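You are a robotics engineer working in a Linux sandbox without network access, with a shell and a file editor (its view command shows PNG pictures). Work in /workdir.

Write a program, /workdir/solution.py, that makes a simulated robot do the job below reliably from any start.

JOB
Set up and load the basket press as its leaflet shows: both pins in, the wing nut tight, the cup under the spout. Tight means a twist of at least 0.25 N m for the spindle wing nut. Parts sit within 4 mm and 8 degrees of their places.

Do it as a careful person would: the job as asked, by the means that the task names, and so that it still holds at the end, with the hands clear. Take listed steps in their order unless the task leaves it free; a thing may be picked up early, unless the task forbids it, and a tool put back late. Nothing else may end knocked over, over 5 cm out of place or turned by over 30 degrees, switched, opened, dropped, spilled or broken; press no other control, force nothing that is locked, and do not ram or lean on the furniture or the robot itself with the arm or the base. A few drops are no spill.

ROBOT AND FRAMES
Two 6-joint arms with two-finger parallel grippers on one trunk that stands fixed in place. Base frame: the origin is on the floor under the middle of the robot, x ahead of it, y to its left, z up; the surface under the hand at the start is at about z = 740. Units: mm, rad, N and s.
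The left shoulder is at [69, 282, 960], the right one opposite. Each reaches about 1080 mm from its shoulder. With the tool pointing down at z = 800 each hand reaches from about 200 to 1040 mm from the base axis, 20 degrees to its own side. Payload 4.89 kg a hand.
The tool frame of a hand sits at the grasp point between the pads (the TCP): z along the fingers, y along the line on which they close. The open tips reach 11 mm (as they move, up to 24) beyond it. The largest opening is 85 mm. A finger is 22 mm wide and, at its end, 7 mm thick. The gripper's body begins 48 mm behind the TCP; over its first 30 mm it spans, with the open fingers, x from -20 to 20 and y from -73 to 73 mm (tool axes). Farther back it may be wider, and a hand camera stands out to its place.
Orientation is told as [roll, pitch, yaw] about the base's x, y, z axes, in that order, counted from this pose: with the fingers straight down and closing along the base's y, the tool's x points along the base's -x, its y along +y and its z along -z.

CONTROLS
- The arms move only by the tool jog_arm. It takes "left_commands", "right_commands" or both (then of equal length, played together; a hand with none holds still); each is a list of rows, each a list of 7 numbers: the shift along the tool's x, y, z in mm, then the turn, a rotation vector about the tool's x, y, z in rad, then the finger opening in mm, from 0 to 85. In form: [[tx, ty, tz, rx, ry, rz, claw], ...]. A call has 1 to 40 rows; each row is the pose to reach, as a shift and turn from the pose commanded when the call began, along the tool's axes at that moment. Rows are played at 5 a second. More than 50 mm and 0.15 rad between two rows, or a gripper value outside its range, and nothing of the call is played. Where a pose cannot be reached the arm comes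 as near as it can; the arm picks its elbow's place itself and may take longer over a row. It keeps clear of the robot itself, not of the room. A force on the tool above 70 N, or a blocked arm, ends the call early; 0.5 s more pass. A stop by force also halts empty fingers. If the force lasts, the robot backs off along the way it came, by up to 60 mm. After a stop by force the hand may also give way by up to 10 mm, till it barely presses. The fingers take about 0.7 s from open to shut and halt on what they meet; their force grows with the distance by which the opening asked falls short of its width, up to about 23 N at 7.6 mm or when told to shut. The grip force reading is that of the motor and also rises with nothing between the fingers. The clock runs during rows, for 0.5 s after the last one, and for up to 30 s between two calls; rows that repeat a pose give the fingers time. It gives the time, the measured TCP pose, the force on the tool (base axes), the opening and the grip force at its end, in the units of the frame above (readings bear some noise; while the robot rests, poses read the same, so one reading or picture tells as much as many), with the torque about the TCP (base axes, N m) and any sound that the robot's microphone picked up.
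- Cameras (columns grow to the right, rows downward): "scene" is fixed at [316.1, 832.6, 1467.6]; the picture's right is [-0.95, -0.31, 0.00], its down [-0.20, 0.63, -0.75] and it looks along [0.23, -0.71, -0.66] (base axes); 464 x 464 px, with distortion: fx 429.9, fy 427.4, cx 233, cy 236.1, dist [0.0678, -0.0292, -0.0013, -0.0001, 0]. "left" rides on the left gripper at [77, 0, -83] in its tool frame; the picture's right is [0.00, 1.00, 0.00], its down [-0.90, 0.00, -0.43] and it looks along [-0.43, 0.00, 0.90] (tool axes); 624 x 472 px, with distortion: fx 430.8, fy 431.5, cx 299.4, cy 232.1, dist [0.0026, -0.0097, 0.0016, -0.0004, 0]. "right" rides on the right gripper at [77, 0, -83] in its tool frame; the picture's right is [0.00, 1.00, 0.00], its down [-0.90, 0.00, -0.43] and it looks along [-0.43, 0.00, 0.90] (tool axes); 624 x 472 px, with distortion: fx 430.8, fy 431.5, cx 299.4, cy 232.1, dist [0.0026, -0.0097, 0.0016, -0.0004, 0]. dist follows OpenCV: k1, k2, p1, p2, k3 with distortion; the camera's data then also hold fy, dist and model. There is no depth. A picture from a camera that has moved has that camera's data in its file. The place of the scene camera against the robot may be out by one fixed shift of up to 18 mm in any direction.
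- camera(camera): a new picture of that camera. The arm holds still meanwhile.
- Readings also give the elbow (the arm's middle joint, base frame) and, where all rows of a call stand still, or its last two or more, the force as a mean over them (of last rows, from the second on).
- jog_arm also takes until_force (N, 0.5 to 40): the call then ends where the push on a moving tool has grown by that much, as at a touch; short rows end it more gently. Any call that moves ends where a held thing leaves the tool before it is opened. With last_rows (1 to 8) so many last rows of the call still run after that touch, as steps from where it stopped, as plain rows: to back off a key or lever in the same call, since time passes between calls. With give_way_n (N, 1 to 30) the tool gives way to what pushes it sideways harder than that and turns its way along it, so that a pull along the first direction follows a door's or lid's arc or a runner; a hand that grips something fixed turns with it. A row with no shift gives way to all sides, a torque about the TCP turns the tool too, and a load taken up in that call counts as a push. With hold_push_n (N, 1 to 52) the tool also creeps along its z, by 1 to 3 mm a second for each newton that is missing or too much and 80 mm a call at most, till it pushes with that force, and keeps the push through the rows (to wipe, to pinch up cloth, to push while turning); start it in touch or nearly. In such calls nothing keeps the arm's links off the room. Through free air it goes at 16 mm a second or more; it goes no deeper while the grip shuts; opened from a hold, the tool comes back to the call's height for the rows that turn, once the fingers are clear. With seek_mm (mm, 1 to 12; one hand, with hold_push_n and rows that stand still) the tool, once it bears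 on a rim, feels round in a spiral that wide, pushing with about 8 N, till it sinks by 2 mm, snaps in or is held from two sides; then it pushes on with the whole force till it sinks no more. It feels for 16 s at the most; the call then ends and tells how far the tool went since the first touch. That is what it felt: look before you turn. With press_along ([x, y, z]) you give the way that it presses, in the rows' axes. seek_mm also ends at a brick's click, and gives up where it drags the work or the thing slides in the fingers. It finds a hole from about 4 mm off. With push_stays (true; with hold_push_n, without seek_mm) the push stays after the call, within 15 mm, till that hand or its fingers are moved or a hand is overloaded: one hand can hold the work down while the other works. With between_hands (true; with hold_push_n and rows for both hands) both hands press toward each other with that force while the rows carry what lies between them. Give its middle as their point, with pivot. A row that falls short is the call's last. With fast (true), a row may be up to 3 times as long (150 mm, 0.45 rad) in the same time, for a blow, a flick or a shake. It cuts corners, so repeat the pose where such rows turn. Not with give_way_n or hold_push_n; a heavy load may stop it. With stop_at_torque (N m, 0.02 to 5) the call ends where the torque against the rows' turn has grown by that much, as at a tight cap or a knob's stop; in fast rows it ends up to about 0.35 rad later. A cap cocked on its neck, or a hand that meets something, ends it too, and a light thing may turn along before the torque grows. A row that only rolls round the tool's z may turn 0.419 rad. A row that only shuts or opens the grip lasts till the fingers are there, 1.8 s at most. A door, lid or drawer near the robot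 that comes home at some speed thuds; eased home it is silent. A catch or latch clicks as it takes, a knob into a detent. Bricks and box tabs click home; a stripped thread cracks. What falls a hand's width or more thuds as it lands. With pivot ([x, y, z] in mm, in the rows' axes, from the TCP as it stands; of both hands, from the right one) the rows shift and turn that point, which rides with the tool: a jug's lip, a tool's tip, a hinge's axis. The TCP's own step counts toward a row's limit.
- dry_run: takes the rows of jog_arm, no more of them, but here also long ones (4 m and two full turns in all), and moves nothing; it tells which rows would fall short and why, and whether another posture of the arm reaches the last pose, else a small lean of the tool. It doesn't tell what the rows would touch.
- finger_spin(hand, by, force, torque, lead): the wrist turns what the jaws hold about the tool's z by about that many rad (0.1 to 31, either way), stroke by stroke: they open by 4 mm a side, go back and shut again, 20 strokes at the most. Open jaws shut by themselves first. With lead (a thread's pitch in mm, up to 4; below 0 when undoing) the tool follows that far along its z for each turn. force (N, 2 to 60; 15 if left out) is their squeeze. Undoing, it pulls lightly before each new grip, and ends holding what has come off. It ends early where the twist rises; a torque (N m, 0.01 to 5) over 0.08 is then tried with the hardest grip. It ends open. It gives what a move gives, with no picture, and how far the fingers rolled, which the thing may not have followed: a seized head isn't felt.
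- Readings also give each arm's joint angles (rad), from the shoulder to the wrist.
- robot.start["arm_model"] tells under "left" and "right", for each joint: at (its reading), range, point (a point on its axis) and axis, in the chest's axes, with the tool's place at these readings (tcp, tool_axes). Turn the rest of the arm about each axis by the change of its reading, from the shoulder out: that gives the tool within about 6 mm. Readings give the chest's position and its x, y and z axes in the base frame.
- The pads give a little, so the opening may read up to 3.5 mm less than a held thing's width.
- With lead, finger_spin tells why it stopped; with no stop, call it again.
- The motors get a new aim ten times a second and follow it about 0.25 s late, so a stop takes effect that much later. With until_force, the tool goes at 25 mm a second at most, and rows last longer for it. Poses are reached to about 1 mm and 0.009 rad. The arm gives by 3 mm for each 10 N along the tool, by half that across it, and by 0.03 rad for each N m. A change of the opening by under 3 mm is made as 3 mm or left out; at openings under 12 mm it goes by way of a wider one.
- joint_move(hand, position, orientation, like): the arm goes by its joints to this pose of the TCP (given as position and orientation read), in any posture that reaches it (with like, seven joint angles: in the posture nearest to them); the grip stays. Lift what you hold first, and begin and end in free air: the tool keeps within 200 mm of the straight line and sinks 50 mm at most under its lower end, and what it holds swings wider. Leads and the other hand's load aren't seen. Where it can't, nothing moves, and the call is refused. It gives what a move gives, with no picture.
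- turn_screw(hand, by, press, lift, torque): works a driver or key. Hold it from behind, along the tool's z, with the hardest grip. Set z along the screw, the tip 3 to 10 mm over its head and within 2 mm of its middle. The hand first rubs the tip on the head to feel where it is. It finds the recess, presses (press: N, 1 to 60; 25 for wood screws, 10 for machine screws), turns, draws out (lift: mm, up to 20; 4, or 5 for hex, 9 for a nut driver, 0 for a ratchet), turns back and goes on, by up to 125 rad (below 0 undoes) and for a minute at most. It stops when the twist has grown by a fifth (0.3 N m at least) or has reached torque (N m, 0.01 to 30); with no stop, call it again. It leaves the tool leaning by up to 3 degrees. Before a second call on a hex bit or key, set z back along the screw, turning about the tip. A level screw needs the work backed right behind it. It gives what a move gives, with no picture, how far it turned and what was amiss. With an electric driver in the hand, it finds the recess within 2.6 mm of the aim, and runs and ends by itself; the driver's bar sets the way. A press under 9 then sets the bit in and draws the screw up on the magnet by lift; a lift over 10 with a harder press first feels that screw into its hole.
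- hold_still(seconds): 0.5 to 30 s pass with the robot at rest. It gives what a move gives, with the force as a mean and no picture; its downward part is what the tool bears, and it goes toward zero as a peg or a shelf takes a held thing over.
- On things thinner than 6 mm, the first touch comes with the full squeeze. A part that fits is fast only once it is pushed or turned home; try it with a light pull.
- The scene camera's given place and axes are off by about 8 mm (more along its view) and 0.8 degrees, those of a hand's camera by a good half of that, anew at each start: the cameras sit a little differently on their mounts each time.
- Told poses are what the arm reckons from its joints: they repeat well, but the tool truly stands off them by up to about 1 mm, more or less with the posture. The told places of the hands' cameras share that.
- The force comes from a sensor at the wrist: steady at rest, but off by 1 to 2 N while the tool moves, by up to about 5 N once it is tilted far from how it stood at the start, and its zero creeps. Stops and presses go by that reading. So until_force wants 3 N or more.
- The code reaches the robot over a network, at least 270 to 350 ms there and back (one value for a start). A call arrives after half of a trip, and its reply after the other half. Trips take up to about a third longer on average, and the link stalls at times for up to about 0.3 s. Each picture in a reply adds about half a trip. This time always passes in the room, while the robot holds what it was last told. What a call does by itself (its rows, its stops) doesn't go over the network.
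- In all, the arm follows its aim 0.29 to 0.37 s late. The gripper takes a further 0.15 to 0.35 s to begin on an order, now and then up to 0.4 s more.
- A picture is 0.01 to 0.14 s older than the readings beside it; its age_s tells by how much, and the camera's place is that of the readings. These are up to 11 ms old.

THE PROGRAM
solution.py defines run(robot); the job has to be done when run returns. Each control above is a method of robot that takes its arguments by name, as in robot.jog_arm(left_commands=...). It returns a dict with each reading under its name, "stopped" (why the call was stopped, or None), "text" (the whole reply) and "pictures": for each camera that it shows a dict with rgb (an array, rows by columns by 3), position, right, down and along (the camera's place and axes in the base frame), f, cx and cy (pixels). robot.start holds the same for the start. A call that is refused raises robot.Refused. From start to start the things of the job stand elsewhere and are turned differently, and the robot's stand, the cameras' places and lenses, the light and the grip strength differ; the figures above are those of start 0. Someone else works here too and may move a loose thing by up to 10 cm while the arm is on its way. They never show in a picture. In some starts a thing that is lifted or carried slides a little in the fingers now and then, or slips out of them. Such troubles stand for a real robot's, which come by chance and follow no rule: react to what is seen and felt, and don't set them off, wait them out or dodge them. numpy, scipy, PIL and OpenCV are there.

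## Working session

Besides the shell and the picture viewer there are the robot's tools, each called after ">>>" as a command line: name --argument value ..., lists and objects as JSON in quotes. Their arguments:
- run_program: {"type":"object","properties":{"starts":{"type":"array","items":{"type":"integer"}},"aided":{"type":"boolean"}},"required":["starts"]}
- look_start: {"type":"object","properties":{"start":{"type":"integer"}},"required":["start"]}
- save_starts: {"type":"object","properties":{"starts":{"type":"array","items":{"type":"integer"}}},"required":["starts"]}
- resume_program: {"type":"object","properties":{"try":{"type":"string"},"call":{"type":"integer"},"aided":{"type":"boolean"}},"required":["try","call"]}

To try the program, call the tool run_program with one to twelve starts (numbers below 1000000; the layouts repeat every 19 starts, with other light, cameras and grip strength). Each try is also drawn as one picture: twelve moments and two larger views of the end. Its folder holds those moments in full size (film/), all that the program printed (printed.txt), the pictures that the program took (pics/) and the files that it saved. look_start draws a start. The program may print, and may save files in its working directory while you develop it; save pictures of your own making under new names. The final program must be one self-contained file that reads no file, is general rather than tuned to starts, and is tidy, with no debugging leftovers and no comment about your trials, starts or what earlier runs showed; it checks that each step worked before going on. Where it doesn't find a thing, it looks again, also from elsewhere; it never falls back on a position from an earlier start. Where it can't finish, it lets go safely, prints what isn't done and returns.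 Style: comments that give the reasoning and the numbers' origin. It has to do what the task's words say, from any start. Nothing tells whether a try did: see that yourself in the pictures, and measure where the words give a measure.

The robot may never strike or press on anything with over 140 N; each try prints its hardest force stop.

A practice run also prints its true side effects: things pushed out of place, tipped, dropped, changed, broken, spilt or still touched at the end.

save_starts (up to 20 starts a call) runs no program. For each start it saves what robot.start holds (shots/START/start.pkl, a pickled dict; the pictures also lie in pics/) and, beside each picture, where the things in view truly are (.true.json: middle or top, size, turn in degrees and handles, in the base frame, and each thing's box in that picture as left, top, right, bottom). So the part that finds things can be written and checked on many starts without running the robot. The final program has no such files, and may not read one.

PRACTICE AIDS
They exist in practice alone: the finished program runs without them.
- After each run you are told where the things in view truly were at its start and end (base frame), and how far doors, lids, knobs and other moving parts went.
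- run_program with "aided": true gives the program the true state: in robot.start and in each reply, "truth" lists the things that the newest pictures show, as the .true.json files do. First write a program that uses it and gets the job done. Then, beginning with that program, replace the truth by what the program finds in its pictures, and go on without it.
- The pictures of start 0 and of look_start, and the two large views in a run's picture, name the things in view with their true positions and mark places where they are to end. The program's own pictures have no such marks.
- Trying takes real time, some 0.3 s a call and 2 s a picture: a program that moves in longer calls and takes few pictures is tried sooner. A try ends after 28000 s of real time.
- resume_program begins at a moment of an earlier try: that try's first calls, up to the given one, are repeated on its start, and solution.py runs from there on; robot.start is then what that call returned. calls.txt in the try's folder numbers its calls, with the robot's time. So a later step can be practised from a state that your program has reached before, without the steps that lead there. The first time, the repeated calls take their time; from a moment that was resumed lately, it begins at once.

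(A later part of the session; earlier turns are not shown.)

```bash
cd /workdir && cat src/j_job.py
```

```text
# --------------------------------------------------------------------------------------
# The job: take each part, bring it to its place, and see that it sits there.
# --------------------------------------------------------------------------------------
SEEN = 0.35  # the least support of a fit to a part in the hand or in the press


class Wrench:
    """A hand that works the nut from straight above, holding its hub between the wings."""
    PITCH = 2.0
    CLEAR = 68.0  # this opening passes round the wings
    TWIST = 0.6  # N m: the 0.25 that is asked for, and twice the reading's chatter on top

    def __init__(self, arm, nut):
        self.arm, self.nut, self.hold = arm, nut, GRASPS[WING_NUT][0].tool
        self.level, self.roll = NUT_LEVEL, 0.0  # the nut's height, and the wrist's last joint

    def tool_at(self, level, roll):
        arm = self.arm
        for turn in (0, np.pi):
            joints = arm.kinematics.solve(arm.world.press.pose @ flat(z=level, yaw=turn) @ self.hold)
            if joints is not None:
                return arm.kinematics.tool(np.r_[joints[:5], -arm.outward * roll])
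        raise Trouble("the wing nut is out of reach")

    def room(self):
        try:
            return min(self.arm.room(self.tool_at(NUT_LEVEL + height, roll), self.CLEAR, [self.nut])
                       for height in (0, HOVER) for roll in np.arange(-1.6, 2.9, 0.4))
        except Trouble:
            return -np.inf

    def rolled(self, end):
        """Rolls from the present one to end; a row that only rolls may take 0.419 rad."""
        return np.linspace(self.roll, end, int(abs(end - self.roll) / 0.4) + 2)[1:]

    def stroke(self):
        """Up to half a turn with the nut; tells whether the twist rose."""
        def level(roll):
            return max(self.level - (roll - self.roll) * self.PITCH / (2 * np.pi), NUT_LEVEL)

        arm = self.arm
        arm.grip(0)
        stopped = arm.send([self.tool_at(level(roll), roll) for roll in self.rolled(np.pi / 2)], stop_at_torque=0.12)
        reached = -arm.outward * arm.joints[5] if stopped else np.pi / 2
        self.level, self.roll = level(reached), reached
        return bool(stopped)

    def pull_tight(self):
        """Turn on in small steps, each held still for a steady reading; tells whether it got tight.

        The hub slips in the pads till the wings bear on the fingers, some 0.45 rad on.
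        """
        arm, twists = self.arm, [0.0]
        while self.roll < 2.85 and min(twists[-2:]) < self.TWIST:
            self.roll += 0.05 if twists[-1] > self.TWIST / 2 else 0.1
            arm.send([self.tool_at(self.level, self.roll)] * 4)
            twists.append(arm.torque[2])
        arm.grip(WIDE)
        arm.send([arm.aim] * 3)
        return min(twists[-2:]) - arm.torque[2] > 0.8 * self.TWIST

    def screw_down(self, seen):
        """Work the nut from where it is seen, in the press's frame; tells whether it got tight."""
        arm, press = self.arm, self.arm.world.press.pose
        self.level = max(seen[2, 3], NUT_LEVEL)
        self.roll = wrap(yaw_of(inv(self.tool_at(self.level, 0)) @ press @ seen @ self.hold), np.pi)
        arm.line(self.tool_at(self.level + 40, self.roll), opening=self.CLEAR)
        tight = False
        if not arm.line(self.tool_at(self.level, self.roll), step=5, until_force=6):
            for _ in range(int(2 * (self.level - NUT_LEVEL) / self.PITCH) + 5):
                if self.stroke():
                    tight = self.pull_tight()
                    break
                arm.grip(self.CLEAR)
                arm.send([self.tool_at(self.level, roll) for roll in self.rolled(-np.pi / 2)])
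                self.roll = -np.pi / 2
        arm.rise(5, 15, 30, 45, 60)
        self.nut.pose = press @ flat(z=self.level)
        return tight


class Job(Bench):
    def __init__(self, robot):
        super().__init__(robot)
        self.places = leaflet()

    # ---- taking and laying down
    def choose(self, place):
        """The thing for a place, and the move that brings it there or onto the way there."""
        world = self.world
        loose = [thing for thing in world.things if thing.kind is place.kind and thing.place in (None, place)]
        if not loose:
            self.search(place.kind)
            return self.choose(place)
        loose = [thing for thing in loose if thing.place] or loose
        targets = [world.press.pose @ variant for variant in place.variants]
        (cost, move), thing = min(((direct_move(self.arms, thing, targets, place), thing) for thing in loose),
                                  key=lambda pair: pair[0][0])
        if cost < 5:
            return thing, move, True
        (detour, step), other = min(((way_round(self.arms, thing, targets, place, self.free_spots(thing)), thing)
                                     for thing in loose), key=lambda pair: pair[0][0])
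        if detour + 0.5 < cost:
            return other, step, False
        if move is None:
            raise Stuck(f"no grasp brings the {place.name} to its place")
        return thing, move, True

    def grasp(self, arm, thing, grasp):
        """Look at a thing once more and close the fingers on it."""
        thing.failed.append(grasp)
        hover = thing.pose @ grasp.tool @ flat(z=-HOVER)
        views = []
        if thing.kind is BASKET_PIN or slant_of(hover @ arm.mount) > 0.7:
            views = self.look_round(arm, thing.middle, 190, 1, (-0.15, 0.2), hover)
        self.park(arm.other)
        arm.travel(hover, WIDE)
        views.append(arm.look())
        if thing.place:
            self.measure(thing.place, views)
        else:
            self.see_again(thing, views)
        if taking_cost(arm, thing, grasp) == np.inf:
            raise Trouble(f"the {thing.kind.name} needs another grasp")
        tool = thing.pose @ grasp.tool
        arm.line(tool @ flat(z=-50), step=12, opening=grasp.opening)
        if arm.line(tool, step=5, until_force=6) and gap(arm.tool, tool)[0] > 2.5:
            arm.line(tool @ flat(z=-HOVER))
            raise Surprise(thing.middle, f"the fingers met something on the way to the {thing.kind.name}")
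        arm.grip(0)
        if not grasp.width - 5 < arm.opening < grasp.width + 4:
            arm.grip(grasp.opening)
            arm.line(tool @ flat(z=-HOVER))
            raise Surprise(thing.middle, f"the {thing.kind.name} is not between the pads")
        arm.held, arm.hold, arm.grasp = thing, inv(arm.tool) @ thing.pose, grasp
        thing.failed.pop()

    def take(self, arm, thing, grasp):
        self.grasp(arm, thing, grasp)
        height = 90
        if thing.place:
            height = max(height, self.world.table + SPINDLE_TOP + 18 - thing.pose[2, 3])
            arm.line(shifted(arm.aim, self.world.press.pose[:3, :3] @ thing.place.entry + UP), step=3)
            thing.place.thing = thing.place = None
        arm.rise(3, 8, 16, *np.linspace(28, height, int(height / 17)))
        self.see_hold(arm)

    def see_hold(self, arm):
        """Take a picture and fit the held thing in it, for it may have slid; returns the view."""
        thing, view = arm.held, arm.look()
        pads = arm.tool @ flat(z=tip_reach(arm.opening) - 8)
        still, slid = (fit(thing.shape, thing.pose, [view], spread, axes=pads)
                       for spread in ((1.2, 0.7, 1.2, 0.01, 0.03, 0.02), (5, 0.7, 6, 0.02, 0.25, 0.05)))
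        T, support = slid if slid[1] > still[1] + 0.05 else still
        if support < SEEN:
            raise Trouble(f"the {thing.kind.name} does not lie in the fingers as it should")
        arm.hold, thing.pose = inv(arm.tool) @ T, T
        return view

    def best_target(self, arm, targets, place=None):
        """The target to which the held thing is best brought, as it lies in the fingers now."""
        grasp = copy.copy(arm.grasp)
        grasp.tool = inv(arm.hold)
        target = cheapest((0.002 * rank, T, functools.partial(giving_cost, arm, arm.held, grasp, T, place))
                          for rank, T in enumerate(targets))[1]
        if target is None:
            raise Trouble(f"the {arm.held.kind.name} cannot be set down as it is held")
        return target

    def touch_down(self, arm, tool, force=4):
        """Lower the held thing till it stands; returns how much higher than planned that was."""
        arm.line(shifted(tool, -4 * UP), step=2, until_force=force)
        return arm.tool[2, 3] - tool[2, 3]

    def let_go(self, arm, height=60):
        arm.held = None
        arm.grip(arm.grasp.release)
        arm.rise(4, 10, *np.linspace(20, height, int(height / 25) + 1))

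    def lay_down(self, arm, target):
        """Set the held thing down on the table."""
        thing = arm.held
        arm.travel(shifted(target, 80 * UP) @ inv(arm.hold))
        with contextlib.suppress(Trouble):  # if it cannot be seen, the touch tells the height
            self.see_hold(arm)
        if not arm.line(shifted(target, 12 * UP) @ inv(arm.hold), step=5, until_force=6):
            self.touch_down(arm, target @ inv(arm.hold))
        self.let_go(arm)
        thing.pose = target

    def put_aside(self, arm):
        self.lay_down(arm, self.best_target(arm, self.free_spots(arm.held)))

    # ---- setting in
    def set_in(self, arm, place, target):
        """Bring the held thing to its place and let go of it there; returns the tool's pose there."""
        world, thing = self.world, arm.held
        targets = sorted((world.press.pose @ variant for variant in place.variants), key=lambda T: gap(T, target)[1])
        variant = inv(world.press.pose) @ self.best_target(arm, targets, place)

        def tool_at(press, height, entry=1):
            T = release_pose(world, place, press @ shifted(variant, entry * place.entry), arm.hold, arm.grasp.width)
            return shifted(T, height * UP) @ inv(arm.hold)

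        def line_up(height):
            press = self.see_press([self.see_hold(arm)])
            self.best_target(arm, [world.press.pose @ variant], place)
            arm.line(tool_at(press, height), step=10)
            return press

        bottom = apply(tool_at(world.press.pose, 0) @ arm.hold, thing.shape.points)[:, 2].min() - world.table
        above, near = SPINDLE_TOP + 18 - bottom, max(0.0, place.mouth + 6 - bottom)
        arm.travel(tool_at(world.press.pose, above))
        for _ in range(3):
            try:
                if not arm.line(tool_at(line_up(above), near), step=5, until_force=6):
                    press = line_up(near)
                    if self.seat(arm, place, tool_at(press, 0), tool_at(press, 0, 0)):
                        break
            except Trouble:
                if arm.held:
                    arm.line(shifted(arm.aim, (tool_at(world.press.pose, above) - arm.aim)[2, 3] * UP), step=15)
                raise
            arm.line(shifted(arm.aim, (tool_at(world.press.pose, 0) - arm.aim)[:3, 3] * (1, 1, 0) + 2 * UP), step=3)
            arm.line(tool_at(world.press.pose, above), step=15)
        else:
            raise Surprise(world.press.middle, f"the {place.name} does not go into its place")
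        if place.thread:
            self.start_thread(arm)
        tool, thing.place, place.thing = arm.aim, place, thing
        self.let_go(arm, max(60, SPINDLE_TOP + 40 + world.table - arm.tool[2, 3]))
        if not place.thread:
            thing.pose = world.press.pose @ variant
        return tool

    def seat(self, arm, place, beside, tool):
        """The last few mm; tells whether the held thing got to its place."""
        if place.drop:
            return not arm.line(tool, step=3, until_force=5)
        if place.entry.any():
            if arm.line(shifted(beside, 4 * UP), step=2, until_force=5):
                return False
            arm.line(shifted(tool, 4 * UP), step=2, until_force=5)
            tool = shifted(tool, (arm.aim - tool)[:3, 3] * (1, 1, 0))
        in_hole = place.kind in (BASKET_PIN, THRUST_PLATE, WING_NUT)
        if self.touch_down(arm, tool, 7 if in_hole else 4) > 3 and in_hole:
            arm.send([arm.aim] * 3, hold_push_n=10, seek_mm=3, press_along=arm.downward())
        return arm.tool[2, 3] - tool[2, 3] < 3

    def measure(self, place, views):
        """Fit the part in a place against the press; returns its pose in the press's frame."""
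        world, thing = self.world, place.thing
        press = self.see_press(views)
        turns = np.arange(10) * np.pi / 10 if place.thread else [0.0]  # the nut's wings may point anywhere
        close, wide = (max((fit(thing.shape, thing.pose @ flat(yaw=turn), views, spread, world.bulk([thing]))
                            for turn in turns), key=lambda pair: pair[1])
                       for spread in ((1.5, 1.5, 0.8, 0.01, 0.01, 0.04), (4, 4, 4, 0.08, 0.08, 0.15)))
        T, support = wide if wide[1] > close[1] + 0.05 else close
        if support < SEEN:
            raise Lost(thing, f"the {place.name} is not seen in its place")
        thing.pose = world.press.pose @ inv(press) @ T
        return inv(press) @ T

    def sits(self, place, views):
        """Whether a part sits well in its place; a doubt is settled by views from other sides."""
        # The job allows 4 mm and 0.14 rad. The halves have to be closer, for the pins to go in.
        limits = (1.6, 0.02) if place.kind in (BLACK_HALF, SILVER_HALF) else (3.0, 0.1)
        with contextlib.suppress(Lost):
            if np.less(place.error(self.measure(place, views)), limits).all():
                return True
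        views = views + self.look_at(place.thing.middle, 230, 2)
        return np.less(place.error(self.measure(place, views)), limits).all()

    # ---- the wing nut
    def start_thread(self, arm):
        """Turn the held nut onto the first thread under a light push, so that it stays."""
        axis = self.world.press.pose
        turns = [axis @ flat(yaw=-turn) @ inv(axis) @ arm.aim for turn in np.linspace(0, FIRST_TURN, 12)[1:]]
        arm.send(turns, hold_push_n=4, press_along=arm.downward())

    def tighten(self, place):
        """Run the nut down and pull it tight; returns views of it."""
        nut = place.thing
        wrenches = [Wrench(arm, nut) for arm in sorted(self.arms, key=lambda arm: gap(arm.tool, nut.pose)[0])]
        wrench = next((wrench for wrench in wrenches if wrench.room() > 1), None)
        if wrench is None:
            raise Stuck("there is no room to turn the wing nut")
        tight = False
        for _ in range(4):
            views = self.visit(wrench.arm, wrench.tool_at(NUT_LEVEL + HOVER, 0))
            if tight:
                return views
            seen = self.measure(place, views)
            if np.hypot(*seen[:2, 3]) > 3.5 or tilt_of(seen) > 0.12:
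                raise Trouble("the wing nut is not square on the spindle")
            tight = wrench.screw_down(seen)
        raise Stuck("the wing nut does not come tight")

    # ---- the whole
    def attempt(self, place):
        """One try at a step of the leaflet; tells whether the step is over."""
        if not (place.thread and place.thing):
            thing, (arm, grasp, target), direct = self.choose(place)
            self.take(arm, thing, grasp)
            if not direct:
                self.lay_down(arm, self.best_target(arm, [target] + self.free_spots(thing)))
                return False
            tool = self.set_in(arm, place, target)
        views = self.tighten(place) if place.thread else self.visit(arm, tool @ flat(z=-HOVER - 20))
        place.done = self.sits(place, views)
        return place.done or place.drop or place.thread > 0

    def fill(self, place):
        """Do a step of the leaflet, and try it anew as long as something goes amiss."""
        doubts = []  # points round which the table may have changed
        for _ in range(10):
            try:
                for arm in self.arms:
                    if arm.held:
                        self.put_aside(arm)
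                while doubts:
                    self.review(doubts.pop())
                if self.attempt(place):
                    return
            except Trouble as trouble:
                print(f"{place.name}: {trouble}")
                if isinstance(trouble, Surprise):
                    doubts.append(trouble.point)
                if isinstance(trouble, Lost):
                    self.world.things.remove(trouble.thing)
                    place.thing = None
        raise Stuck(f"the {place.name} did not get into its place")

    def withdraw(self):
        """Set down what is still held, and take both hands away."""
        for arm in self.arms:
            with contextlib.suppress(Trouble):
                if arm.held:
                    self.put_aside(arm)
            with contextlib.suppress(Trouble):
                if not arm.held:
                    self.park(arm)


def run(robot):
    job = Job(robot)
    try:
        job.survey()
        for place in job.places:
            job.fill(place)
    except (Stuck, Trouble, robot.Refused) as reason:
        print(f"Stopped: {reason}")
    job.withdraw()
    undone = [place.name for place in job.places if not place.done]
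    print("Not done: " + ", ".join(undone) if undone else "The press is set up and loaded.")
```

```bash
cd /workdir && cat dev/wrap.py dev/build.py dev/L.py dev/tr.py dev/t9.py dev/montage.py; ls runs
```

```text
# ---------------- development wrapper (never part of the final file) ----------------
import pickle, time as _time, traceback, base64, zlib, os
np.set_printoptions(precision=2, suppress=True, linewidth=200)
LOG = []; TRUTH = {}; STATE = dict(calls=0, clock=0)
class Spy:
    def __init__(s, r): s.r = r; s.start = r.start; s.Refused = r.Refused
    def __getattr__(s, name):
        def call(**k):
            rep = getattr(s.r, name)(**k); STATE['calls'] += 1
            STATE['clock'] = rep.get('clock', STATE['clock'])
            if rep.get('truth') is not None and name == 'camera': TRUTH['now'] = rep['truth']
            LOG.append((name, k, {a: b for a, b in rep.items() if a != 'text' or rep.get('stopped')}))
            if name != 'camera':
                side = 'left' if 'left_commands' in k or k.get('hand') == 'left' else 'right'
                snd = [l for l in rep['text'].splitlines() if 'sound' in l.lower() or 'heard' in l.lower()]
                if rep['stopped'] or snd or VERBOSE:
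                    say('   ', name, side, len(k.get(side + '_commands', ())), {a: b for a, b in k.items() if 'commands' not in a}, np.array(rep[side + '_position']), 'F', np.array(rep[side + '_force']), 'T', np.array(rep[side + '_wrist_torque']), 'op', rep[side + '_opening'], rep[side + '_grasp_force'], (rep['stopped'] or '')[:70], *snd)
            return rep
        return call
def say(*a): print(f"[{STATE['calls']} {STATE['clock']:.0f}s]", *a)
def brief(T): return f"{T[:3,3]} {np.degrees(turn_of(T))}"
NAMES = {id(k.shape): k.name for k in STOCK}; NAMES[id(PRESS)] = 'press'; NAMES[id(EASEL)] = 'easel'
FITS = []; QUIET = [False]
_fit = fit
def fit(shape, guess, views, spread, others=(), axes=None):
    T, s = _fit(shape, guess, views, spread, others, axes)
    if not QUIET[0] and not (shape is NUT and s < 0.5 and len(others)):
        say('  fit', NAMES.get(id(shape)), f'{len(views)}v sup {s:.2f} moved', apply(T, shape.middle) - apply(guess, shape.middle), np.degrees(turn_of(T @ inv(guess))))
        v = views[0]; im = np.clip(v.image, 0, 255).astype(np.uint8)[..., ::-1].copy()
        pts = apply(T, shape.points[shape.seen_from(apply(inv(T), v.eye))]); pts = pts[v.shows(pts, others)]
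        for p in np.rint(v.project(pts)).astype(int): im[p[1], p[0]] = (0, 255, 0)
        cv2.imwrite(f"fit_{STATE['calls']:03d}_{len(FITS):03d}_{NAMES.get(id(shape),'x').split()[-1]}.png", im); FITS.append(1)
    return T, s
def quiet(cls, name):
    f = getattr(cls, name)
    def g(*a, **k):
        old = QUIET[0]; QUIET[0] = True
        try: return f(*a, **k)
        finally: QUIET[0] = old
    setattr(cls, name, g)
quiet(Bench, 'survey'); quiet(Chart, 'find')
_calibrate = calibrate
def calibrate(press, views, reaches):
    P, s = _calibrate(press, views, reaches)
    say('calibrate', len(views), f'sup {s:.2f}', brief(P), [(l.offset[:3, 3], turn_of(l.offset) * 100) for l in dict.fromkeys(v.lens for v in views)])
    return P, s
_find = Chart.find
def find(self, kind, others):
    r = _find(self, kind, others); say('  find', kind.name, [(round(q, 2), apply(T, kind.shape.middle).round()) for q, T in r[:3]]); return r
Chart.find = find
def traced(cls, name, show):
    f = getattr(cls, name, None)
    if f is None: return
    def g(*a, **k):
        t = _time.process_time(); r = f(*a, **k); say(name, show(a, r), f'({_time.process_time()-t:.1f}s)'); return r
    setattr(cls, name, g)
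traced(Job, 'choose', lambda a, r: f"{a[1].name}: at {r[0].middle.round()} {r[1][0].side} w{r[1][1].width} cost {r[1][1].cost:.2f} lean {np.degrees(np.arccos(-(r[0].pose@r[1][1].tool)[2,2])):.0f} G {brief(r[1][1].tool)} direct {r[2]}")
traced(Job, 'take', lambda a, r: f"opening {a[1].opening} squeeze {a[1].squeeze} force {a[1].force}")
traced(Job, 'touch_down', lambda a, r: f"{r:.2f} force {a[1].force}")
def truth_of(thing):
    key = thing.kind.name.split()[-1] if 'hooped' not in thing.kind.name else thing.kind.name.split()[0]
    c = [t for t in TRUTH.get('now', []) if key in t['name'] and ('pin block' not in t['name'])]
    if not c: return ''
    t = min(c, key=lambda t: np.linalg.norm(thing.middle - t['centre'])); return f"TRUE {t['centre']} yaw {t['yaw']} tilt {t['tilt']}"
traced(Job, 'measure', lambda a, r: f"{a[1].name} {brief(inv(a[1].pose) @ r)} err {a[1].error(r)[0]:.1f}mm {np.degrees(a[1].error(r)[1]):.1f}deg " + truth_of(a[1].thing))
traced(Job, 'sits', lambda a, r: f"{a[1].name} {r}")
traced(Job, 'seat', lambda a, r: f"{a[2].name} {r}")
traced(Job, 'see_again', lambda a, r: f"{a[1].middle} " + truth_of(a[1]))
traced(Job, 'see_hold', lambda a, r: f"{a[1].held.middle} slide {brief(a[1].hold @ a[1].grasp.tool)} " + truth_of(a[1].held))
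traced(Job, 'review', lambda a, r: f"{a[1]}")
traced(Job, 'search', lambda a, r: f"{a[1].name}")
traced(Wrench, 'pull_tight', lambda a, r: f'{r} level {a[0].level:.1f} ' + str([l[2][a[0].arm.side + '_wrist_torque'][2] for l in LOG[-14:]]))
traced(Job, 'put_aside', lambda a, r: "")
traced(Bench, 'survey', lambda a, r: [(t.middle.round(), round(np.degrees(yaw_of(t.pose @ inv(EASEL_REST))))) for t in a[0].world.things if t.shape is EASEL])
def dump_state(job):
    kinds = list(STOCK); w = job.world
    return dict(table=w.table, things=[(kinds.index(t.kind) if t.kind else 'P' if t.shape is PRESS else 'E', t.pose, t.margin, job.places.index(t.place) if t.place else None) for t in w.things],
                lens=[(a.lens.offset, a.lens.wood, a.mount) for a in job.arms], plan=[x.astype(np.float32) for x in job.floor_plan], calls=STATE['calls'], start={k: v for k, v in job.arms[0].robot.start.items() if k in ('arm_model', 'chest position', 'chest axes')})
def load_state(job, S):
    kinds = list(STOCK); w = job.world; w.table = S['table']; w.unseen = 0; w.things = []
    for k, T, m, p in S['things']:
        t = Thing(PRESS if k == 'P' else EASEL if k == 'E' else kinds[k].shape, T, None if isinstance(k, str) else kinds[k], m)
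        if p is not None: t.place = job.places[p]; job.places[p].thing = t; t.place.done = True
        w.things.append(t)
    w.press = w.things[0]; job.floor_plan = S['plan']; STATE['calls'] = S['calls']
    for a, (o, wood, mount) in zip(job.arms, S['lens']): a.lens.offset, a.lens.wood, a.mount = o, wood, mount
_run = run
def run(robot):
    robot = Spy(robot); t0 = _time.time()
    class Stop(BaseException): pass
    _fill, _survey = Job.fill, Job.survey
    def fill(job, place, *a):
        k = job.places.index(place)
        if k < FIRST: return
        if k > LAST: raise Stop
        job.arms[0].send([job.arms[0].aim])
        pickle.dump(dump_state(job), open(f'state{k}.pkl', 'wb')); say('=====', k, place.name, f'real {_time.time()-t0:.0f}s')
        return _fill(job, place, *a)
    Job.fill = fill
    if RESUME:
        S = pickle.loads(zlib.decompress(base64.b64decode(RESUME)))
        pic = dict(rgb=np.zeros((8, 8, 3)), f=1, cx=0, cy=0, right=(1, 0, 0), down=(0, 1, 0), along=(0, 0, 1), position=(0, 0, 0))
        robot.start = {**robot.start, **S['start'], 'pictures': dict(left=pic, right=pic)}
        Job.survey = lambda job: load_state(job, S)
    try: _run(robot)
    except Stop: pass
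    except Exception: print(traceback.format_exc()[-1500:])
    finally:
        say(f'end, real {_time.time()-t0:.0f}s cpu {_time.process_time():.0f}s')
        if KEEP: pickle.dump((robot.start, LOG), open('log.pkl', 'wb'))
import sys,glob,base64,zlib,argparse,os
p=argparse.ArgumentParser(); p.add_argument('--last',type=int,default=99); p.add_argument('--resume'); p.add_argument('--first',type=int,default=0)
p.add_argument('--verbose',action='store_true'); p.add_argument('--final',action='store_true'); p.add_argument('--nolog',action='store_true'); p.add_argument('--extra'); a=p.parse_args()
s=''.join(open(f).read() for f in sorted(glob.glob('/workdir/src/[a-z]_*.py')))
if not a.final:
    R=''
    if a.resume:
        import pickle
        b=open(f'/workdir/runs/{a.resume}/state{a.first}.pkl','rb').read(); R=base64.b64encode(zlib.compress(b)).decode(); print('resume at call',pickle.loads(b)['calls'])
    s+=f'\n\nFIRST={a.first}; LAST={a.last}; VERBOSE={a.verbose}; KEEP={not a.nolog}\nRESUME={R!r}\n'+open('/workdir/dev/wrap.py').read()
    if a.extra: s+=open(a.extra).read()
compile(s,'solution.py','exec'); open('/workdir/solution.py','w').write(s)
# load the sources into one namespace, plus helpers for offline work
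import pickle,glob,json,sys,time
for _f in sorted(glob.glob('/workdir/src/[a-z]_*.py')): exec(compile(open(_f).read(),_f,'exec'))
np.set_printoptions(precision=2,suppress=True,linewidth=170)
def load_survey(n):
    L=pickle.load(open(f'/workdir/dev/surv/{n}.pkl','rb'))
    lens={s:Lens() for s in('left','right','scene')}
    views=[View(l['pic'],lens[l['side']],[(FINGER,l['tool']@T) for T in finger_poses(85)] if 'tool' in l else []) for l in L]
    truth={}
    for f in glob.glob(f'/workdir/shots/{n}/pics/*.true.json'):
        for t in json.load(open(f))['things']: truth[(t['name'],tuple(t['centre']))]=t
    for l in L:
        for t in l['truth'] or []: truth[(t['name'],tuple(t['centre']))]=t
    return views,lens,list(truth.values())
def draw(view,items,scale=1):
    im=cv2.resize(np.clip(view.image,0,255).astype(np.uint8)[...,::-1],None,fx=scale,fy=scale,interpolation=cv2.INTER_CUBIC).copy()
    for shape,T in items:
        idx=shape.seen_from(apply(inv(T),view.eye))
        for p in view.project(apply(T,shape.points[idx])):
            if abs(p).max()<5000: cv2.circle(im,tuple(np.rint((p+.5)*scale-.5).astype(int).tolist()),0 if scale<2 else 1,(0,255,0),-1)
    return im
def tile(ims,cols,out='/workdir/view/a.png',scale=1):
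    h=max(i.shape[0] for i in ims); w=max(i.shape[1] for i in ims)
    M=np.zeros((-(-len(ims)//cols)*h,cols*w,3),np.uint8)
    for k,i in enumerate(ims): r,c=divmod(k,cols); M[r*h:r*h+i.shape[0],c*w:c*w+i.shape[1]]=i
    if scale!=1: M=cv2.resize(M,None,fx=scale,fy=scale,interpolation=cv2.INTER_AREA)
    cv2.imwrite(out,M)
def calibrated_survey(n):
    views,lens,truth=load_survey(n)
    P,offs=pickle.load(open('/workdir/dev/surv/cal.pkl','rb'))[n]
    for k in lens: lens[k].offset=offs[k]
    return views,lens,truth,P
def true_pose(t):
    x,y,z=t['centre']; a=np.radians(t['yaw']); n=t['name']
    if 'half' in n and 'board' not in n: return flat(x,y,740,a+np.pi/2)@flat(-26)
    if 'bag' in n: return flat(x,y,740,a+np.pi/2)@flat(-25.5)
    if 'board' in n: return flat(x,y,740,a+np.pi/2)@flat(-25.5)
    if n=='press block': return flat(x,y,740,a-np.pi/2)
    if n=='basket pin': return flat(x,y,z,a-np.pi/2)@pose(turn=(0,np.pi/2,0))@flat(z=7)
    return flat(x,y,740,a)
def run_views(name):
    """(call number, view, truth) of every picture in a run, with the run's calibration."""
    s,L=pickle.load(open(f'/workdir/runs/{name}/log.pkl','rb')); S=pickle.load(open(sorted(glob.glob(f'/workdir/runs/{name}/state*.pkl'))[0],'rb'))
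    lens={}
    for side,(o,w,m) in zip(('left','right'),S['lens']): lens[side]=Lens(); lens[side].offset,lens[side].wood=o,w
    out=[]; last=s
    for i,(n,k,r) in enumerate(L):
        if n=='camera':
            side=k['camera']; fs=[]
            for h in ('left','right'):
                T=pose(last[h+'_position'],Rotation.from_euler('xyz',last[h+'_orientation']).as_rotvec())@TOOL_DOWN
                fs+=[(FINGER,T@F) for F in finger_poses(min(85,last[h+'_opening']))]
                if h==side: tool=T
            v=View(r['pictures'][side],lens[side],fs); v.tool=tool; v.raw=r['pictures'][side]['rgb']; v.side=side
            out.append((i+1,v,r.get('truth')))
        else: last=r
    return out,S
import pickle,sys
s,L=pickle.load(open(f'/workdir/runs/{sys.argv[1]}/log.pkl','rb'))
key=sys.argv[2]; last=None
for i,(n,k,r) in enumerate(L):
    c=[(t['name'][:6],t['centre'],t['yaw'],t['tilt']) for t in r.get('truth') or [] if key in t['name']]
    if c and c!=last: print(i+1,n,c); last=c
exec(open('/workdir/dev/L.py').read())
KS={'silver-hooped basket half':SILVER_HALF,'black-hooped basket half':BLACK_HALF,
'mash bag':MASH_BAG,'half-moon board':HALF_MOON,'thrust plate':THRUST_PLATE,
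'spindle wing nut':WING_NUT,'must cup':MUST_CUP,'basket pin':BASKET_PIN,'pin block':PIN_HOLDER,'press block':PRESS_BLOCK}
class R: pass
def make(n):
    views,lens,truth,P=calibrated_survey(n); P[2,3]=740
    r=R(); r.start=pickle.load(open(f'/workdir/shots/{n}/start.pkl','rb'))
    w=World(740.); w.unseen=0; w.press=Thing(PRESS,P); w.things=[w.press]
    for t in truth:
        if 'leaflet' in t['name']: w.things.append(Thing(EASEL,flat(*t['centre'][:2],740,np.radians(t['yaw']+90))@EASEL_REST,margin=3))
        elif t['name'] in KS:
            T=true_pose(t)
            if t['name']=='basket pin': T[2,3]=747
            w.things.append(Thing(KS[t['name']].shape,T,KS[t['name']]))
    arms=[Arm(r,s,w) for s in('left','right')]; arms[0].other,arms[1].other=arms[1],arms[0]
    return w,arms
if __name__=='__main__':
  for n in map(int,sys.argv[1:]):
    w,arms=make(n); P=w.press.pose; line=f'{n}:'; t0=time.time()
    for pl in leaflet():
        c=[(direct_move(arms,t,[P@v for v in pl.variants],pl),t) for t in w.things if t.kind is pl.kind and not t.place]
        (cost,ch),t=min(c,key=lambda x:x[0][0])
        t.place=pl
        if ch:
            lean=np.degrees(np.arccos(-(t.pose@ch[1].tool)[2,2]))
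            line+=f" {pl.name.split()[-1][:3]}:{ch[0].side[0]}{cost:.1f}/{lean:.0f}"
        else: line+=f" {pl.name.split()[-1].upper()}:NONE"
        t.pose=ch[2] if ch else P@pl.pose
    print(line,round(time.time()-t0),flush=True)
import sys, cv2, numpy as np
def montage(files, cols, out, scale=1.0, labels=True):
    ims=[cv2.imread(f) for f in files]
    h=max(i.shape[0] for i in ims); w=max(i.shape[1] for i in ims)
    rows=(len(ims)+cols-1)//cols
    M=np.zeros((rows*h,cols*w,3),np.uint8)
    for k,i in enumerate(ims):
        r,c=divmod(k,cols)
        M[r*h:r*h+i.shape[0],c*w:c*w+i.shape[1]]=i
        if labels: cv2.putText(M,files[k][-28:],(c*w+3,r*h+14),cv2.FONT_HERSHEY_SIMPLEX,0.45,(0,255,0),1)
    if scale!=1: M=cv2.resize(M,None,fx=scale,fy=scale,interpolation=cv2.INTER_AREA if scale<1 else cv2.INTER_CUBIC)
    cv2.imwrite(out,M)
if __name__=='__main__':
    montage(sys.argv[4:],int(sys.argv[2]),sys.argv[1],float(sys.argv[3]))
002_start2
003_start0
004_start0
005_start0
006_start0
007_start0
007_start1
007_start2
007_start3
007_start4
007_start5
007_start6
007_start7
007_start8
007_start9
008_start10
008_start11
008_start12
008_start13
008_start14
008_start15
008_start16
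008_start17
008_start18
009_start0
010_start3
010_start4
010_start7
011_start3
012_start3
013_start3
014_start3
015_start19
015_start20
015_start21
015_start22
015_start23
015_start24
015_start25
015_start26
015_start27
015_start28
015_start29
015_start30
```

```bash
cd /workdir && ls runs/015_start22 | head -100; ls runs/015_start22/film runs/015_start22/pics | head -40; grep -n "pin" runs/015_start22/printed.txt | cut -c1-220 | head -70
```

```text
calls.txt
film
film.png
fit_050_000_half.png
fit_055_001_half.png
fit_055_002_half.png
fit_057_003_half.png
fit_057_004_half.png
fit_057_005_press.png
fit_060_006_half.png
fit_060_007_half.png
fit_060_008_press.png
fit_066_009_press.png
fit_066_010_half.png
fit_066_011_half.png
fit_069_012_half.png
fit_074_013_half.png
fit_074_014_half.png
fit_076_015_half.png
fit_076_016_half.png
fit_076_017_press.png
fit_079_018_half.png
fit_079_019_half.png
fit_079_020_press.png
fit_087_021_press.png
fit_087_022_half.png
fit_087_023_half.png
fit_093_024_pin.png
fit_098_025_pin.png
fit_098_026_pin.png
fit_100_027_pin.png
fit_100_028_pin.png
fit_100_029_press.png
fit_103_030_pin.png
fit_103_031_pin.png
fit_103_032_press.png
fit_109_033_press.png
fit_109_034_pin.png
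fit_109_035_pin.png
fit_115_036_pin.png
fit_120_037_pin.png
fit_120_038_pin.png
fit_122_039_pin.png
fit_122_040_pin.png
fit_122_041_press.png
fit_125_042_pin.png
fit_125_043_pin.png
fit_125_044_press.png
fit_131_045_press.png
fit_131_046_pin.png
fit_131_047_pin.png
fit_134_048_bag.png
fit_139_049_bag.png
fit_139_050_bag.png
fit_141_051_bag.png
fit_141_052_bag.png
fit_141_053_press.png
fit_144_054_bag.png
fit_144_055_bag.png
fit_144_056_press.png
fit_150_057_press.png
fit_150_058_bag.png
fit_150_059_bag.png
fit_171_060_bag.png
fit_176_061_bag.png
fit_176_062_bag.png
fit_178_063_bag.png
fit_178_064_bag.png
fit_178_065_press.png
fit_181_066_bag.png
fit_181_067_bag.png
fit_181_068_press.png
fit_187_069_press.png
fit_187_070_bag.png
fit_187_071_bag.png
fit_190_072_board.png
fit_195_073_board.png
fit_195_074_board.png
fit_197_075_board.png
fit_197_076_board.png
fit_197_077_press.png
fit_200_078_board.png
fit_200_079_board.png
fit_200_080_press.png
fit_206_081_press.png
fit_206_082_board.png
fit_206_083_board.png
fit_209_084_board.png
fit_214_085_board.png
fit_214_086_board.png
fit_216_087_board.png
fit_216_088_board.png
fit_216_089_press.png
fit_219_090_board.png
fit_219_091_board.png
fit_219_092_press.png
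fit_225_093_press.png
fit_225_094_board.png
fit_225_095_board.png
fit_228_096_block.png
runs/015_start22/film:
00_0s.png
01_31s.png
02_81s.png
03_106s.png
04_189s.png
05_236s.png
06_342s.png
07_423s.png
08_590s.png
09_773s.png
10_1005s.png
11_1087s.png

runs/015_start22/pics:
000_left.json
000_left.png
000_right.json
000_right.png
000_scene.json
000_scene.png
004_left.json
004_left.png
006_left.json
006_left.png
009_left.json
009_left.png
011_left.json
011_left.png
014_left.json
014_left.png
016_left.json
016_left.png
020_right.json
020_right.png
023_right.json
023_right.png
025_right.json
025_right.png
028_right.json
10:[47 125s]   find pin [(np.float64(0.53), array([ 835., -266.,  747.])), (np.float64(0.5), array([ 536., -111.,  747.])), (np.float64(0.27), array([ 758., -506.,  747.]))]
11:[47 125s]   find pin block [(np.float64(0.63), array([ 715., -205.,  751.]))]
62:[88 252s] ===== 2 first pin real 378s
63:[88 252s] choose first pin: at [ 536. -111.  747.] right w14 cost 0.93 lean 45 G [-19.76   0.    20.16] [  0. 135.   0.] direct True (1.7s)
64:[93 268s]   fit pin 2v sup 0.63 moved [-0.88 -0.79 -0.65] [ 0.7   0.18 -2.91]
66:[98 278s]   fit pin 1v sup 0.66 moved [-0.02 -0.3   0.35] [-0.39 -0.09 -0.02]
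67:[98 278s]   fit pin 1v sup 0.69 moved [-0.04 -0.07  0.68] [-2.13 -0.34  0.11]
70:[100 283s]   fit pin 1v sup 0.61 moved [ 0.04 -0.25  0.98] [-0.45 -0.32  0.05]
71:[100 283s]   fit pin 1v sup 0.68 moved [-0.94  1.38  0.46] [-2.97 -1.92  0.27]
74:[103 289s]   fit pin 1v sup 0.67 moved [-0.26 -0.41 -0.05] [-0.67  0.51 -0.38]
75:[103 289s]   fit pin 1v sup 0.69 moved [-0.08 -0.7  -0.03] [-1.01  0.67 -0.56]
80:[105 297s] seat first pin True (0.0s)
82:[109 302s]   fit pin 1v sup 0.73 moved [-0.1   0.58  0.3 ] [ 0.01 -0.01  0.  ]
83:[109 302s]   fit pin 1v sup 0.75 moved [-0.28  1.38  0.21] [ 1.33 -0.05 -0.06]
84:[109 302s] measure first pin [-0.27 -0.15 -0.11] [ -0.    -0.01 120.  ] err 0.3mm 0.0deg TRUE [635.0, 32.0, 860.0] yaw -147.0 tilt 0 (0.2s)
85:[109 302s] sits first pin True (0.2s)
86:[110 304s] ===== 3 second pin real 443s
87:[110 304s] choose second pin: at [ 835. -266.  747.] left w14 cost 0.41 lean 30 G [-21.41   0.    16.82] [155.88   0.    90.  ] direct True (0.2s)
88:[115 326s]   fit pin 2v sup 0.55 moved [-0.15  0.48 -0.26] [-0.63 -0.83  0.39]
90:[120 336s]   fit pin 1v sup 0.57 moved [0.31 0.05 0.79] [-0.08 -0.45 -0.42]
91:[120 336s]   fit pin 1v sup 0.56 moved [0.03 0.27 0.96] [ 0.08 -0.47 -0.48]
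94:[122 342s]   fit pin 1v sup 0.56 moved [-0.22  0.4  -0.02] [0.4  0.71 0.3 ]
95:[122 342s]   fit pin 1v sup 0.44 moved [ 0.26  1.36 -1.48] [ 7.39 -1.21  1.31]
98:[125 348s]   fit pin 1v sup 0.58 moved [ 0.13  0.5  -0.26] [ 0.42 -0.05  0.07]
99:[125 348s]   fit pin 1v sup 0.63 moved [-0.67 -0.46 -2.94] [ 0.58 -1.4  -0.62]
104:[127 356s] seat second pin True (0.0s)
106:[131 362s]   fit pin 1v sup 0.48 moved [ 1.2   0.68 -0.31] [-0.01  0.06  0.  ]
107:[131 362s]   fit pin 1v sup 0.49 moved [ 1.03  0.68 -1.34] [ 0.81 -0.88 -0.16]
108:[131 362s] measure second pin [ 1.36  0.1  -0.24] [  -0.07    0.02 -120.02] err 1.4mm 0.1deg TRUE [636.0, 187.0, 860.0] yaw -29.0 tilt 0 (0.2s)
109:[131 362s] sits second pin True (0.2s)
```

View /workdir/start0/pics/000_scene.png

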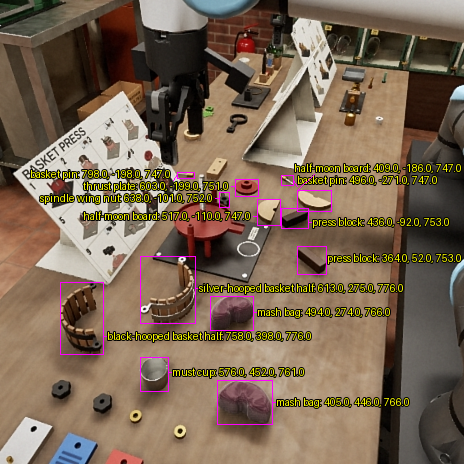

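```bash
cd /workdir && python dev/montage.py view/a.png 3 1 runs/015_start22/fit_098_025_pin.png runs/015_start22/fit_103_030_pin.png runs/015_start22/fit_109_034_pin.png runs/015_start22/fit_120_037_pin.png runs/015_start22/fit_125_042_pin.png runs/015_start22/fit_131_046_pin.png; sed -n '/===== 2/,$p' runs/015_start24/printed.txt | cut -c1-260 | head -90
```

```text
[91 256s] ===== 2 first pin real 440s
[91 256s] choose first pin: at [ 852. -190.  746.] right w14 cost 0.66 lean 38 G [-20.75   0.    18.71] [161.78   0.    78.91] direct True (0.3s)
[96 274s]   fit pin 2v sup 0.57 moved [ 0.04 -0.49 -0.01] [-0.07  0.43 -1.78]
[96 274s] see_again [ 851.75 -190.95  746.3 ] TRUE [851.0, -191.0, 747.0] yaw -82.0 tilt 90 (0.1s)
[101 284s]   fit pin 1v sup 0.49 moved [-0.07  0.26 -0.67] [-0.06 -0.71  0.37]
[101 284s]   fit pin 1v sup 0.69 moved [ 5.01  1.26 -1.94] [ 0.53 -1.4   0.04]
[101 284s] see_hold [ 857.16 -189.99  834.76] slide [-3.19  0.23  4.03] [-0.16 -1.62  0.47] TRUE [851.0, -191.0, 837.0] yaw -82.0 tilt 90 (0.1s)
[101 284s] take opening 13.9 squeeze 20.7 force [ 0.1 -0.7 -1. ] (0.6s)
[103 290s]   fit pin 1v sup 0.62 moved [0.8  0.06 0.15] [-0.08  0.04 -0.09]
[103 290s]   fit pin 1v sup 0.61 moved [0.79 0.06 0.25] [-0.13  0.14 -0.41]
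[103 290s] see_hold [ 836.21 -116.91  977.25] slide [-2.76  0.87  4.3 ] [-0.24 -1.7   0.52] TRUE [834.0, -119.0, 984.0] yaw 151.0 tilt 1 (0.1s)
[103 290s]   fit press 1v sup 0.68 moved [0.43 0.49 0.08] [0.   0.   0.03]
[106 296s]   fit pin 1v sup 0.66 moved [0.17 0.24 0.22] [-0.78  0.48 -0.03]
[106 296s]   fit pin 1v sup 0.70 moved [-0.25 -0.16 -1.29] [-3.41  2.69 -0.46]
[106 296s] see_hold [ 835.81 -116.75  896.44] slide [-1.89  0.91  4.55] [-0.23 -2.62  0.56] TRUE [834.0, -119.0, 903.0] yaw 151.0 tilt 1 (0.1s)
[106 296s]   fit press 1v sup 0.63 moved [0.33 0.7  0.18] [ 0.    0.   -0.01]
[108 302s]     jog_arm right 22 {'until_force': 7} [ 823.2 -137.2  907.8] F [ 1.1 -2.2 -0.4] T [ 0.45 -0.18  0.22] op 13.9 20.5 stopped in row 14 (right hand): the force on the tool changed by as mu
[108 302s] touch_down 18.93 force [ 1.1 -2.2 -0.4] (0.0s)
[109 313s]     jog_arm right 3 {'hold_push_n': 10, 'seek_mm': 3, 'press_along': [-0.8151568910731664, -0.004054648490113666, 0.5792260377102808]} [ 821.7 -133.4  897.8] F [ 0.8 -2.  -1.2] T [ 0.47 -0.12  0.3 ] op 13.9 20.7 stopped in row 3 (right hand): it san
[109 313s] seat first pin False (0.0s)
[112 317s]   fit pin 1v sup 0.44 moved [ 0.23 -0.12  0.01] [-0.16 -0.22  0.1 ]
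[112 317s]   fit pin 1v sup 0.57 moved [-0.85 -1.84 -3.72] [-15.27   8.96  -0.47]
[112 317s] see_hold [ 834.67 -119.29  974.18] slide [3.2  1.09 9.37] [ -0.42 -20.32   0.93] TRUE [832.0, -121.0, 987.0] yaw 153.0 tilt 9 (0.1s)
[112 317s]   fit press 1v sup 0.65 moved [0.54 0.27 0.08] [0.   0.   0.04]
[115 324s]   fit pin 1v sup 0.66 moved [-0.2   0.16  0.57] [-0.    0.21 -0.01]
[115 324s]   fit pin 1v sup 0.70 moved [-0.74 -0.77  2.14] [0.48 0.06 0.02]
[115 324s] see_hold [ 836.11 -116.67  896.98] slide [3.81 0.92 9.28] [ -0.34 -20.43   1.09] TRUE [832.0, -121.0, 908.0] yaw 154.0 tilt 9 (0.1s)
[115 324s]   fit press 1v sup 0.69 moved [0.78 0.28 0.21] [ 0.    0.   -0.03]
[117 329s]     jog_arm right 22 {'until_force': 7} [ 820.2 -144.   906.1] F [ 1.2 -2.1 -1.2] T [ 0.48 -0.24  0.42] op 13.9 20.3 stopped in row 12 (right hand): the force on the tool changed by as mu
[117 329s] touch_down 22.21 force [ 1.2 -2.1 -1.2] (0.0s)
[118 343s]     jog_arm right 3 {'hold_push_n': 10, 'seek_mm': 3, 'press_along': [-0.9553966588578495, -0.013875194631179977, 0.29499949697788475]} [ 821.  -144.   893.6] F [ 1.6 -3.4 -0.9] T [ 0.36 -0.23  0.32] op 13.6 21.3 stopped in row 3 (right hand): it sa
[118 343s] seat first pin False (0.0s)
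[121 347s]   fit pin 1v sup 0.26 moved [-0.16 -1.05 -0.64] [-0.59  0.33 -0.08]
[121 347s]   fit pin 1v sup 0.46 moved [3.03 2.11 3.33] [ 12.24 -11.4    0.63]
[121 347s] see_hold [ 838.06 -115.37  980.84] slide [-0.54  1.16  7.37] [-1.7  -4.17 -2.66] TRUE [833.0, -119.0, 991.0] yaw 158.0 tilt 23 (0.1s)
[121 347s]   fit press 1v sup 0.69 moved [0.64 0.17 0.13] [0. 0. 0.]
[124 354s]   fit pin 1v sup 0.56 moved [-0.93  0.12  0.  ] [ 0.35 -0.22  0.14]
[124 354s]   fit pin 1v sup 0.39 moved [1.49 2.59 2.15] [ 2.27 -1.45  0.03]
[124 354s] see_hold [ 834.91 -116.68  895.9 ] slide [-1.01  0.34  7.02] [-1.58 -3.76 -2.77] TRUE [833.0, -119.0, 907.0] yaw 157.0 tilt 8 (0.1s)
[124 354s]   fit press 1v sup 0.65 moved [0.56 0.82 0.14] [0.   0.   0.01]
[126 359s]     jog_arm right 22 {'until_force': 7} [ 822.8 -139.2  910.9] F [ 0.6 -2.3 -1.2] T [ 0.42 -0.19  0.24] op 13.6 20.8 stopped in row 13 (right hand): the force on the tool changed by as mu
[126 359s] touch_down 21.44 force [ 0.6 -2.3 -1.2] (0.0s)
[127 377s] seat first pin False (0.0s)
first pin: the first pin does not go into its place
[131 385s]   fit pin 1v sup 0.38 moved [0.45 0.18 0.53] [-0.25 -0.18  0.22]
[131 385s]   fit pin 1v sup 0.71 moved [-3.66  4.21 -0.71] [ 7.5   5.04 -1.7 ]
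[131 385s] see_hold [527.58  29.46 822.46] slide [-1.04  0.63  3.31] [-1.64  5.18 -0.61] TRUE [522.0, 34.0, 825.0] yaw -138.0 tilt 80 (0.1s)
[133 393s]     jog_arm right 9 {'until_force': 4} [510.   43.1 767.1] F [-0.1 -0.1  1.6] T [ 0.07  0.02 -0.02] op 13.6 20.4 stopped in row 9 (right hand): the force on the tool changed by as muc
[133 393s] touch_down -1.67 force [-0.1 -0.1  1.6] (0.0s)
[135 397s] put_aside  (0.3s)
[141 415s]   find mash bag [(np.float64(0.21), array([661., 131., 765.]))]
[141 415s] review [807.68 -40.41 837.46] (1.0s)
[141 415s] choose first pin: at [530.  20. 746.] right w14 cost 0.66 lean 38 G [-20.75   0.    18.71] [  0. 128.   0.] direct True (0.8s)
[146 431s]   fit pin 2v sup 0.66 moved [-4.33  6.68 -0.23] [ 0.09  0.09 -2.37]
[146 431s] see_again [525.67  26.68 746.07] TRUE [525.0, 27.0, 747.0] yaw -137.0 tilt 90 (0.1s)
[151 441s]   fit pin 1v sup 0.80 moved [0.1  1.01 0.05] [ 0.11 -0.16 -0.18]
[151 441s]   fit pin 1v sup 0.80 moved [0.09 1.04 0.22] [ 0.33 -0.48 -0.25]
[151 441s] see_hold [525.67  27.99 836.03] slide [-0.95 -0.8  -0.4 ] [ 0.3  -0.03  0.22] TRUE [525.0, 28.0, 837.0] yaw -137.0 tilt 90 (0.1s)
[151 441s] take opening 13.6 squeeze 20.5 force [-0.1 -0.2  1. ] (0.3s)
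[153 446s]   fit pin 1v sup 0.78 moved [ 0.72 -0.78  0.27] [-0.35  0.11 -0.09]
[153 446s]   fit pin 1v sup 0.79 moved [ 0.64 -0.93  0.3 ] [-0.52  0.18 -0.45]
[153 446s] see_hold [ 834.9  -117.87  979.12] slide [-1.17 -1.74 -0.77] [0.42 0.33 0.21] TRUE [834.0, -118.0, 981.0] yaw 159.0 tilt 1 (0.1s)
[153 446s]   fit press 1v sup 0.66 moved [ 0.83 -0.13  0.07] [-0.  0. -0.]
[156 453s]   fit pin 1v sup 0.76 moved [-0.54  0.14  0.04] [ 0.1   0.16 -0.04]
[156 453s]   fit pin 1v sup 0.77 moved [-0.76 -0.26  0.1 ] [ 0.74 -0.05  0.01]
[156 453s] see_hold [ 835.78 -117.15  896.81] slide [-1.11 -1.27 -0.91] [0.34 0.33 0.39] TRUE [835.0, -117.0, 898.0] yaw 159.0 tilt 1 (0.1s)
[156 453s]   fit press 1v sup 0.68 moved [1.11 0.95 0.04] [0.   0.   0.02]
[158 457s]     jog_arm right 22 {'until_force': 7} [ 824.8 -133.7  915. ] F [ 1.  -1.6 -0.8] T [ 0.46 -0.15  0.27] op 13.6 20.5 stopped in row 7 (right hand): the force on the tool changed by as muc
[158 457s] touch_down 31.87 force [ 1.  -1.6 -0.8] (0.0s)
[159 474s] seat first pin False (0.0s)
[162 478s]   fit pin 1v sup 0.69 moved [-0.15  1.    2.07] [ 1.03 -0.61  0.11]
[162 478s]   fit pin 1v sup 0.76 moved [-0.82 -0.27  2.48] [ 3.45 -1.53  0.05]
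[162 478s] see_hold [ 834.38 -116.05  976.75] slide [-0.53 -0.82 -3.38] [ 0.1  -3.43  0.58] TRUE [834.0, -115.0, 978.0] yaw 162.0 tilt 2 (0.1s)
[162 478s]   fit press 1v sup 0.71 moved [ 0.67 -0.09 -0.  ] [ 0.  0. -0.]
[165 484s]   fit pin 1v sup 0.76 moved [ 0.76 -0.08  0.07] [ 0.14 -0.46  0.12]
[165 484s]   fit pin 1v sup 0.76 moved [0.89 0.16 0.02] [-0.05 -0.56  0.02]
[165 484s] see_hold [ 835.24 -116.65  892.97] slide [-0.57 -1.42 -3.25] [ 0.23 -3.78  0.24] TRUE [835.0, -116.0, 894.0] yaw 162.0 tilt 2 (0.1s)
[165 484s]   fit press 1v sup 0.66 moved [1.02 0.83 0.02] [0.   0.   0.02]
[167 489s]     jog_arm right 22 {'until_force': 7} [ 825.6 -131.7  906.8] F [ 1.1 -2.1 -1. ] T [ 0.45 -0.12  0.26] op 13.6 20.7 stopped in row 9 (right hand): the force on the tool changed by as muc
[167 489s] touch_down 24.85 force [ 1.1 -2.1 -1. ] (0.0s)
[168 503s]     jog_arm right 3 {'hold_push_n': 10, 'seek_mm': 3, 'press_along': [0.7386058777918998, 0.0026965427747470128, 0.6741320982925534]} [ 828.4 -133.8  895.9] F [ 0.3 -1.8 -0.8] T [ 0.46 -0.15  0.21] op 13.6 21.2 stopped in row 3 (right hand): it sank
[168 503s] seat first pin False (0.0s)
[171 507s]   fit pin 1v sup 0.65 moved [-0.33 -0.08  1.42] [-0.01  0.65 -0.3 ]
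[171 507s]   fit pin 1v sup 0.72 moved [-1.77 -2.52  2.2 ] [ 0.44  0.82 -0.58]
[171 507s] see_hold [ 832.88 -119.47  979.65] slide [-0.16 -1.31 -7.  ] [ 0.07 -3.76  1.33] TRUE [833.0, -118.0, 981.0] yaw 161.0 tilt 13 (0.1s)
[171 507s]   fit press 1v sup 0.64 moved [ 0.73 -0.04  0.02] [ 0.  0. -0.]
[173 514s]     jog_arm right 17 {'until_force': 6} [ 827.3 -130.3  920.6] F [ 1.  -1.6 -1.4] T [ 0.34 -0.09  0.25] op 13.9 20.8 stopped in row 17 (right hand): the force on the tool changed by as mu
first pin: the first pin does not go into its place
first pin: the pin cannot be set down as it is held
first pin: the pin cannot be set down as it is held
```

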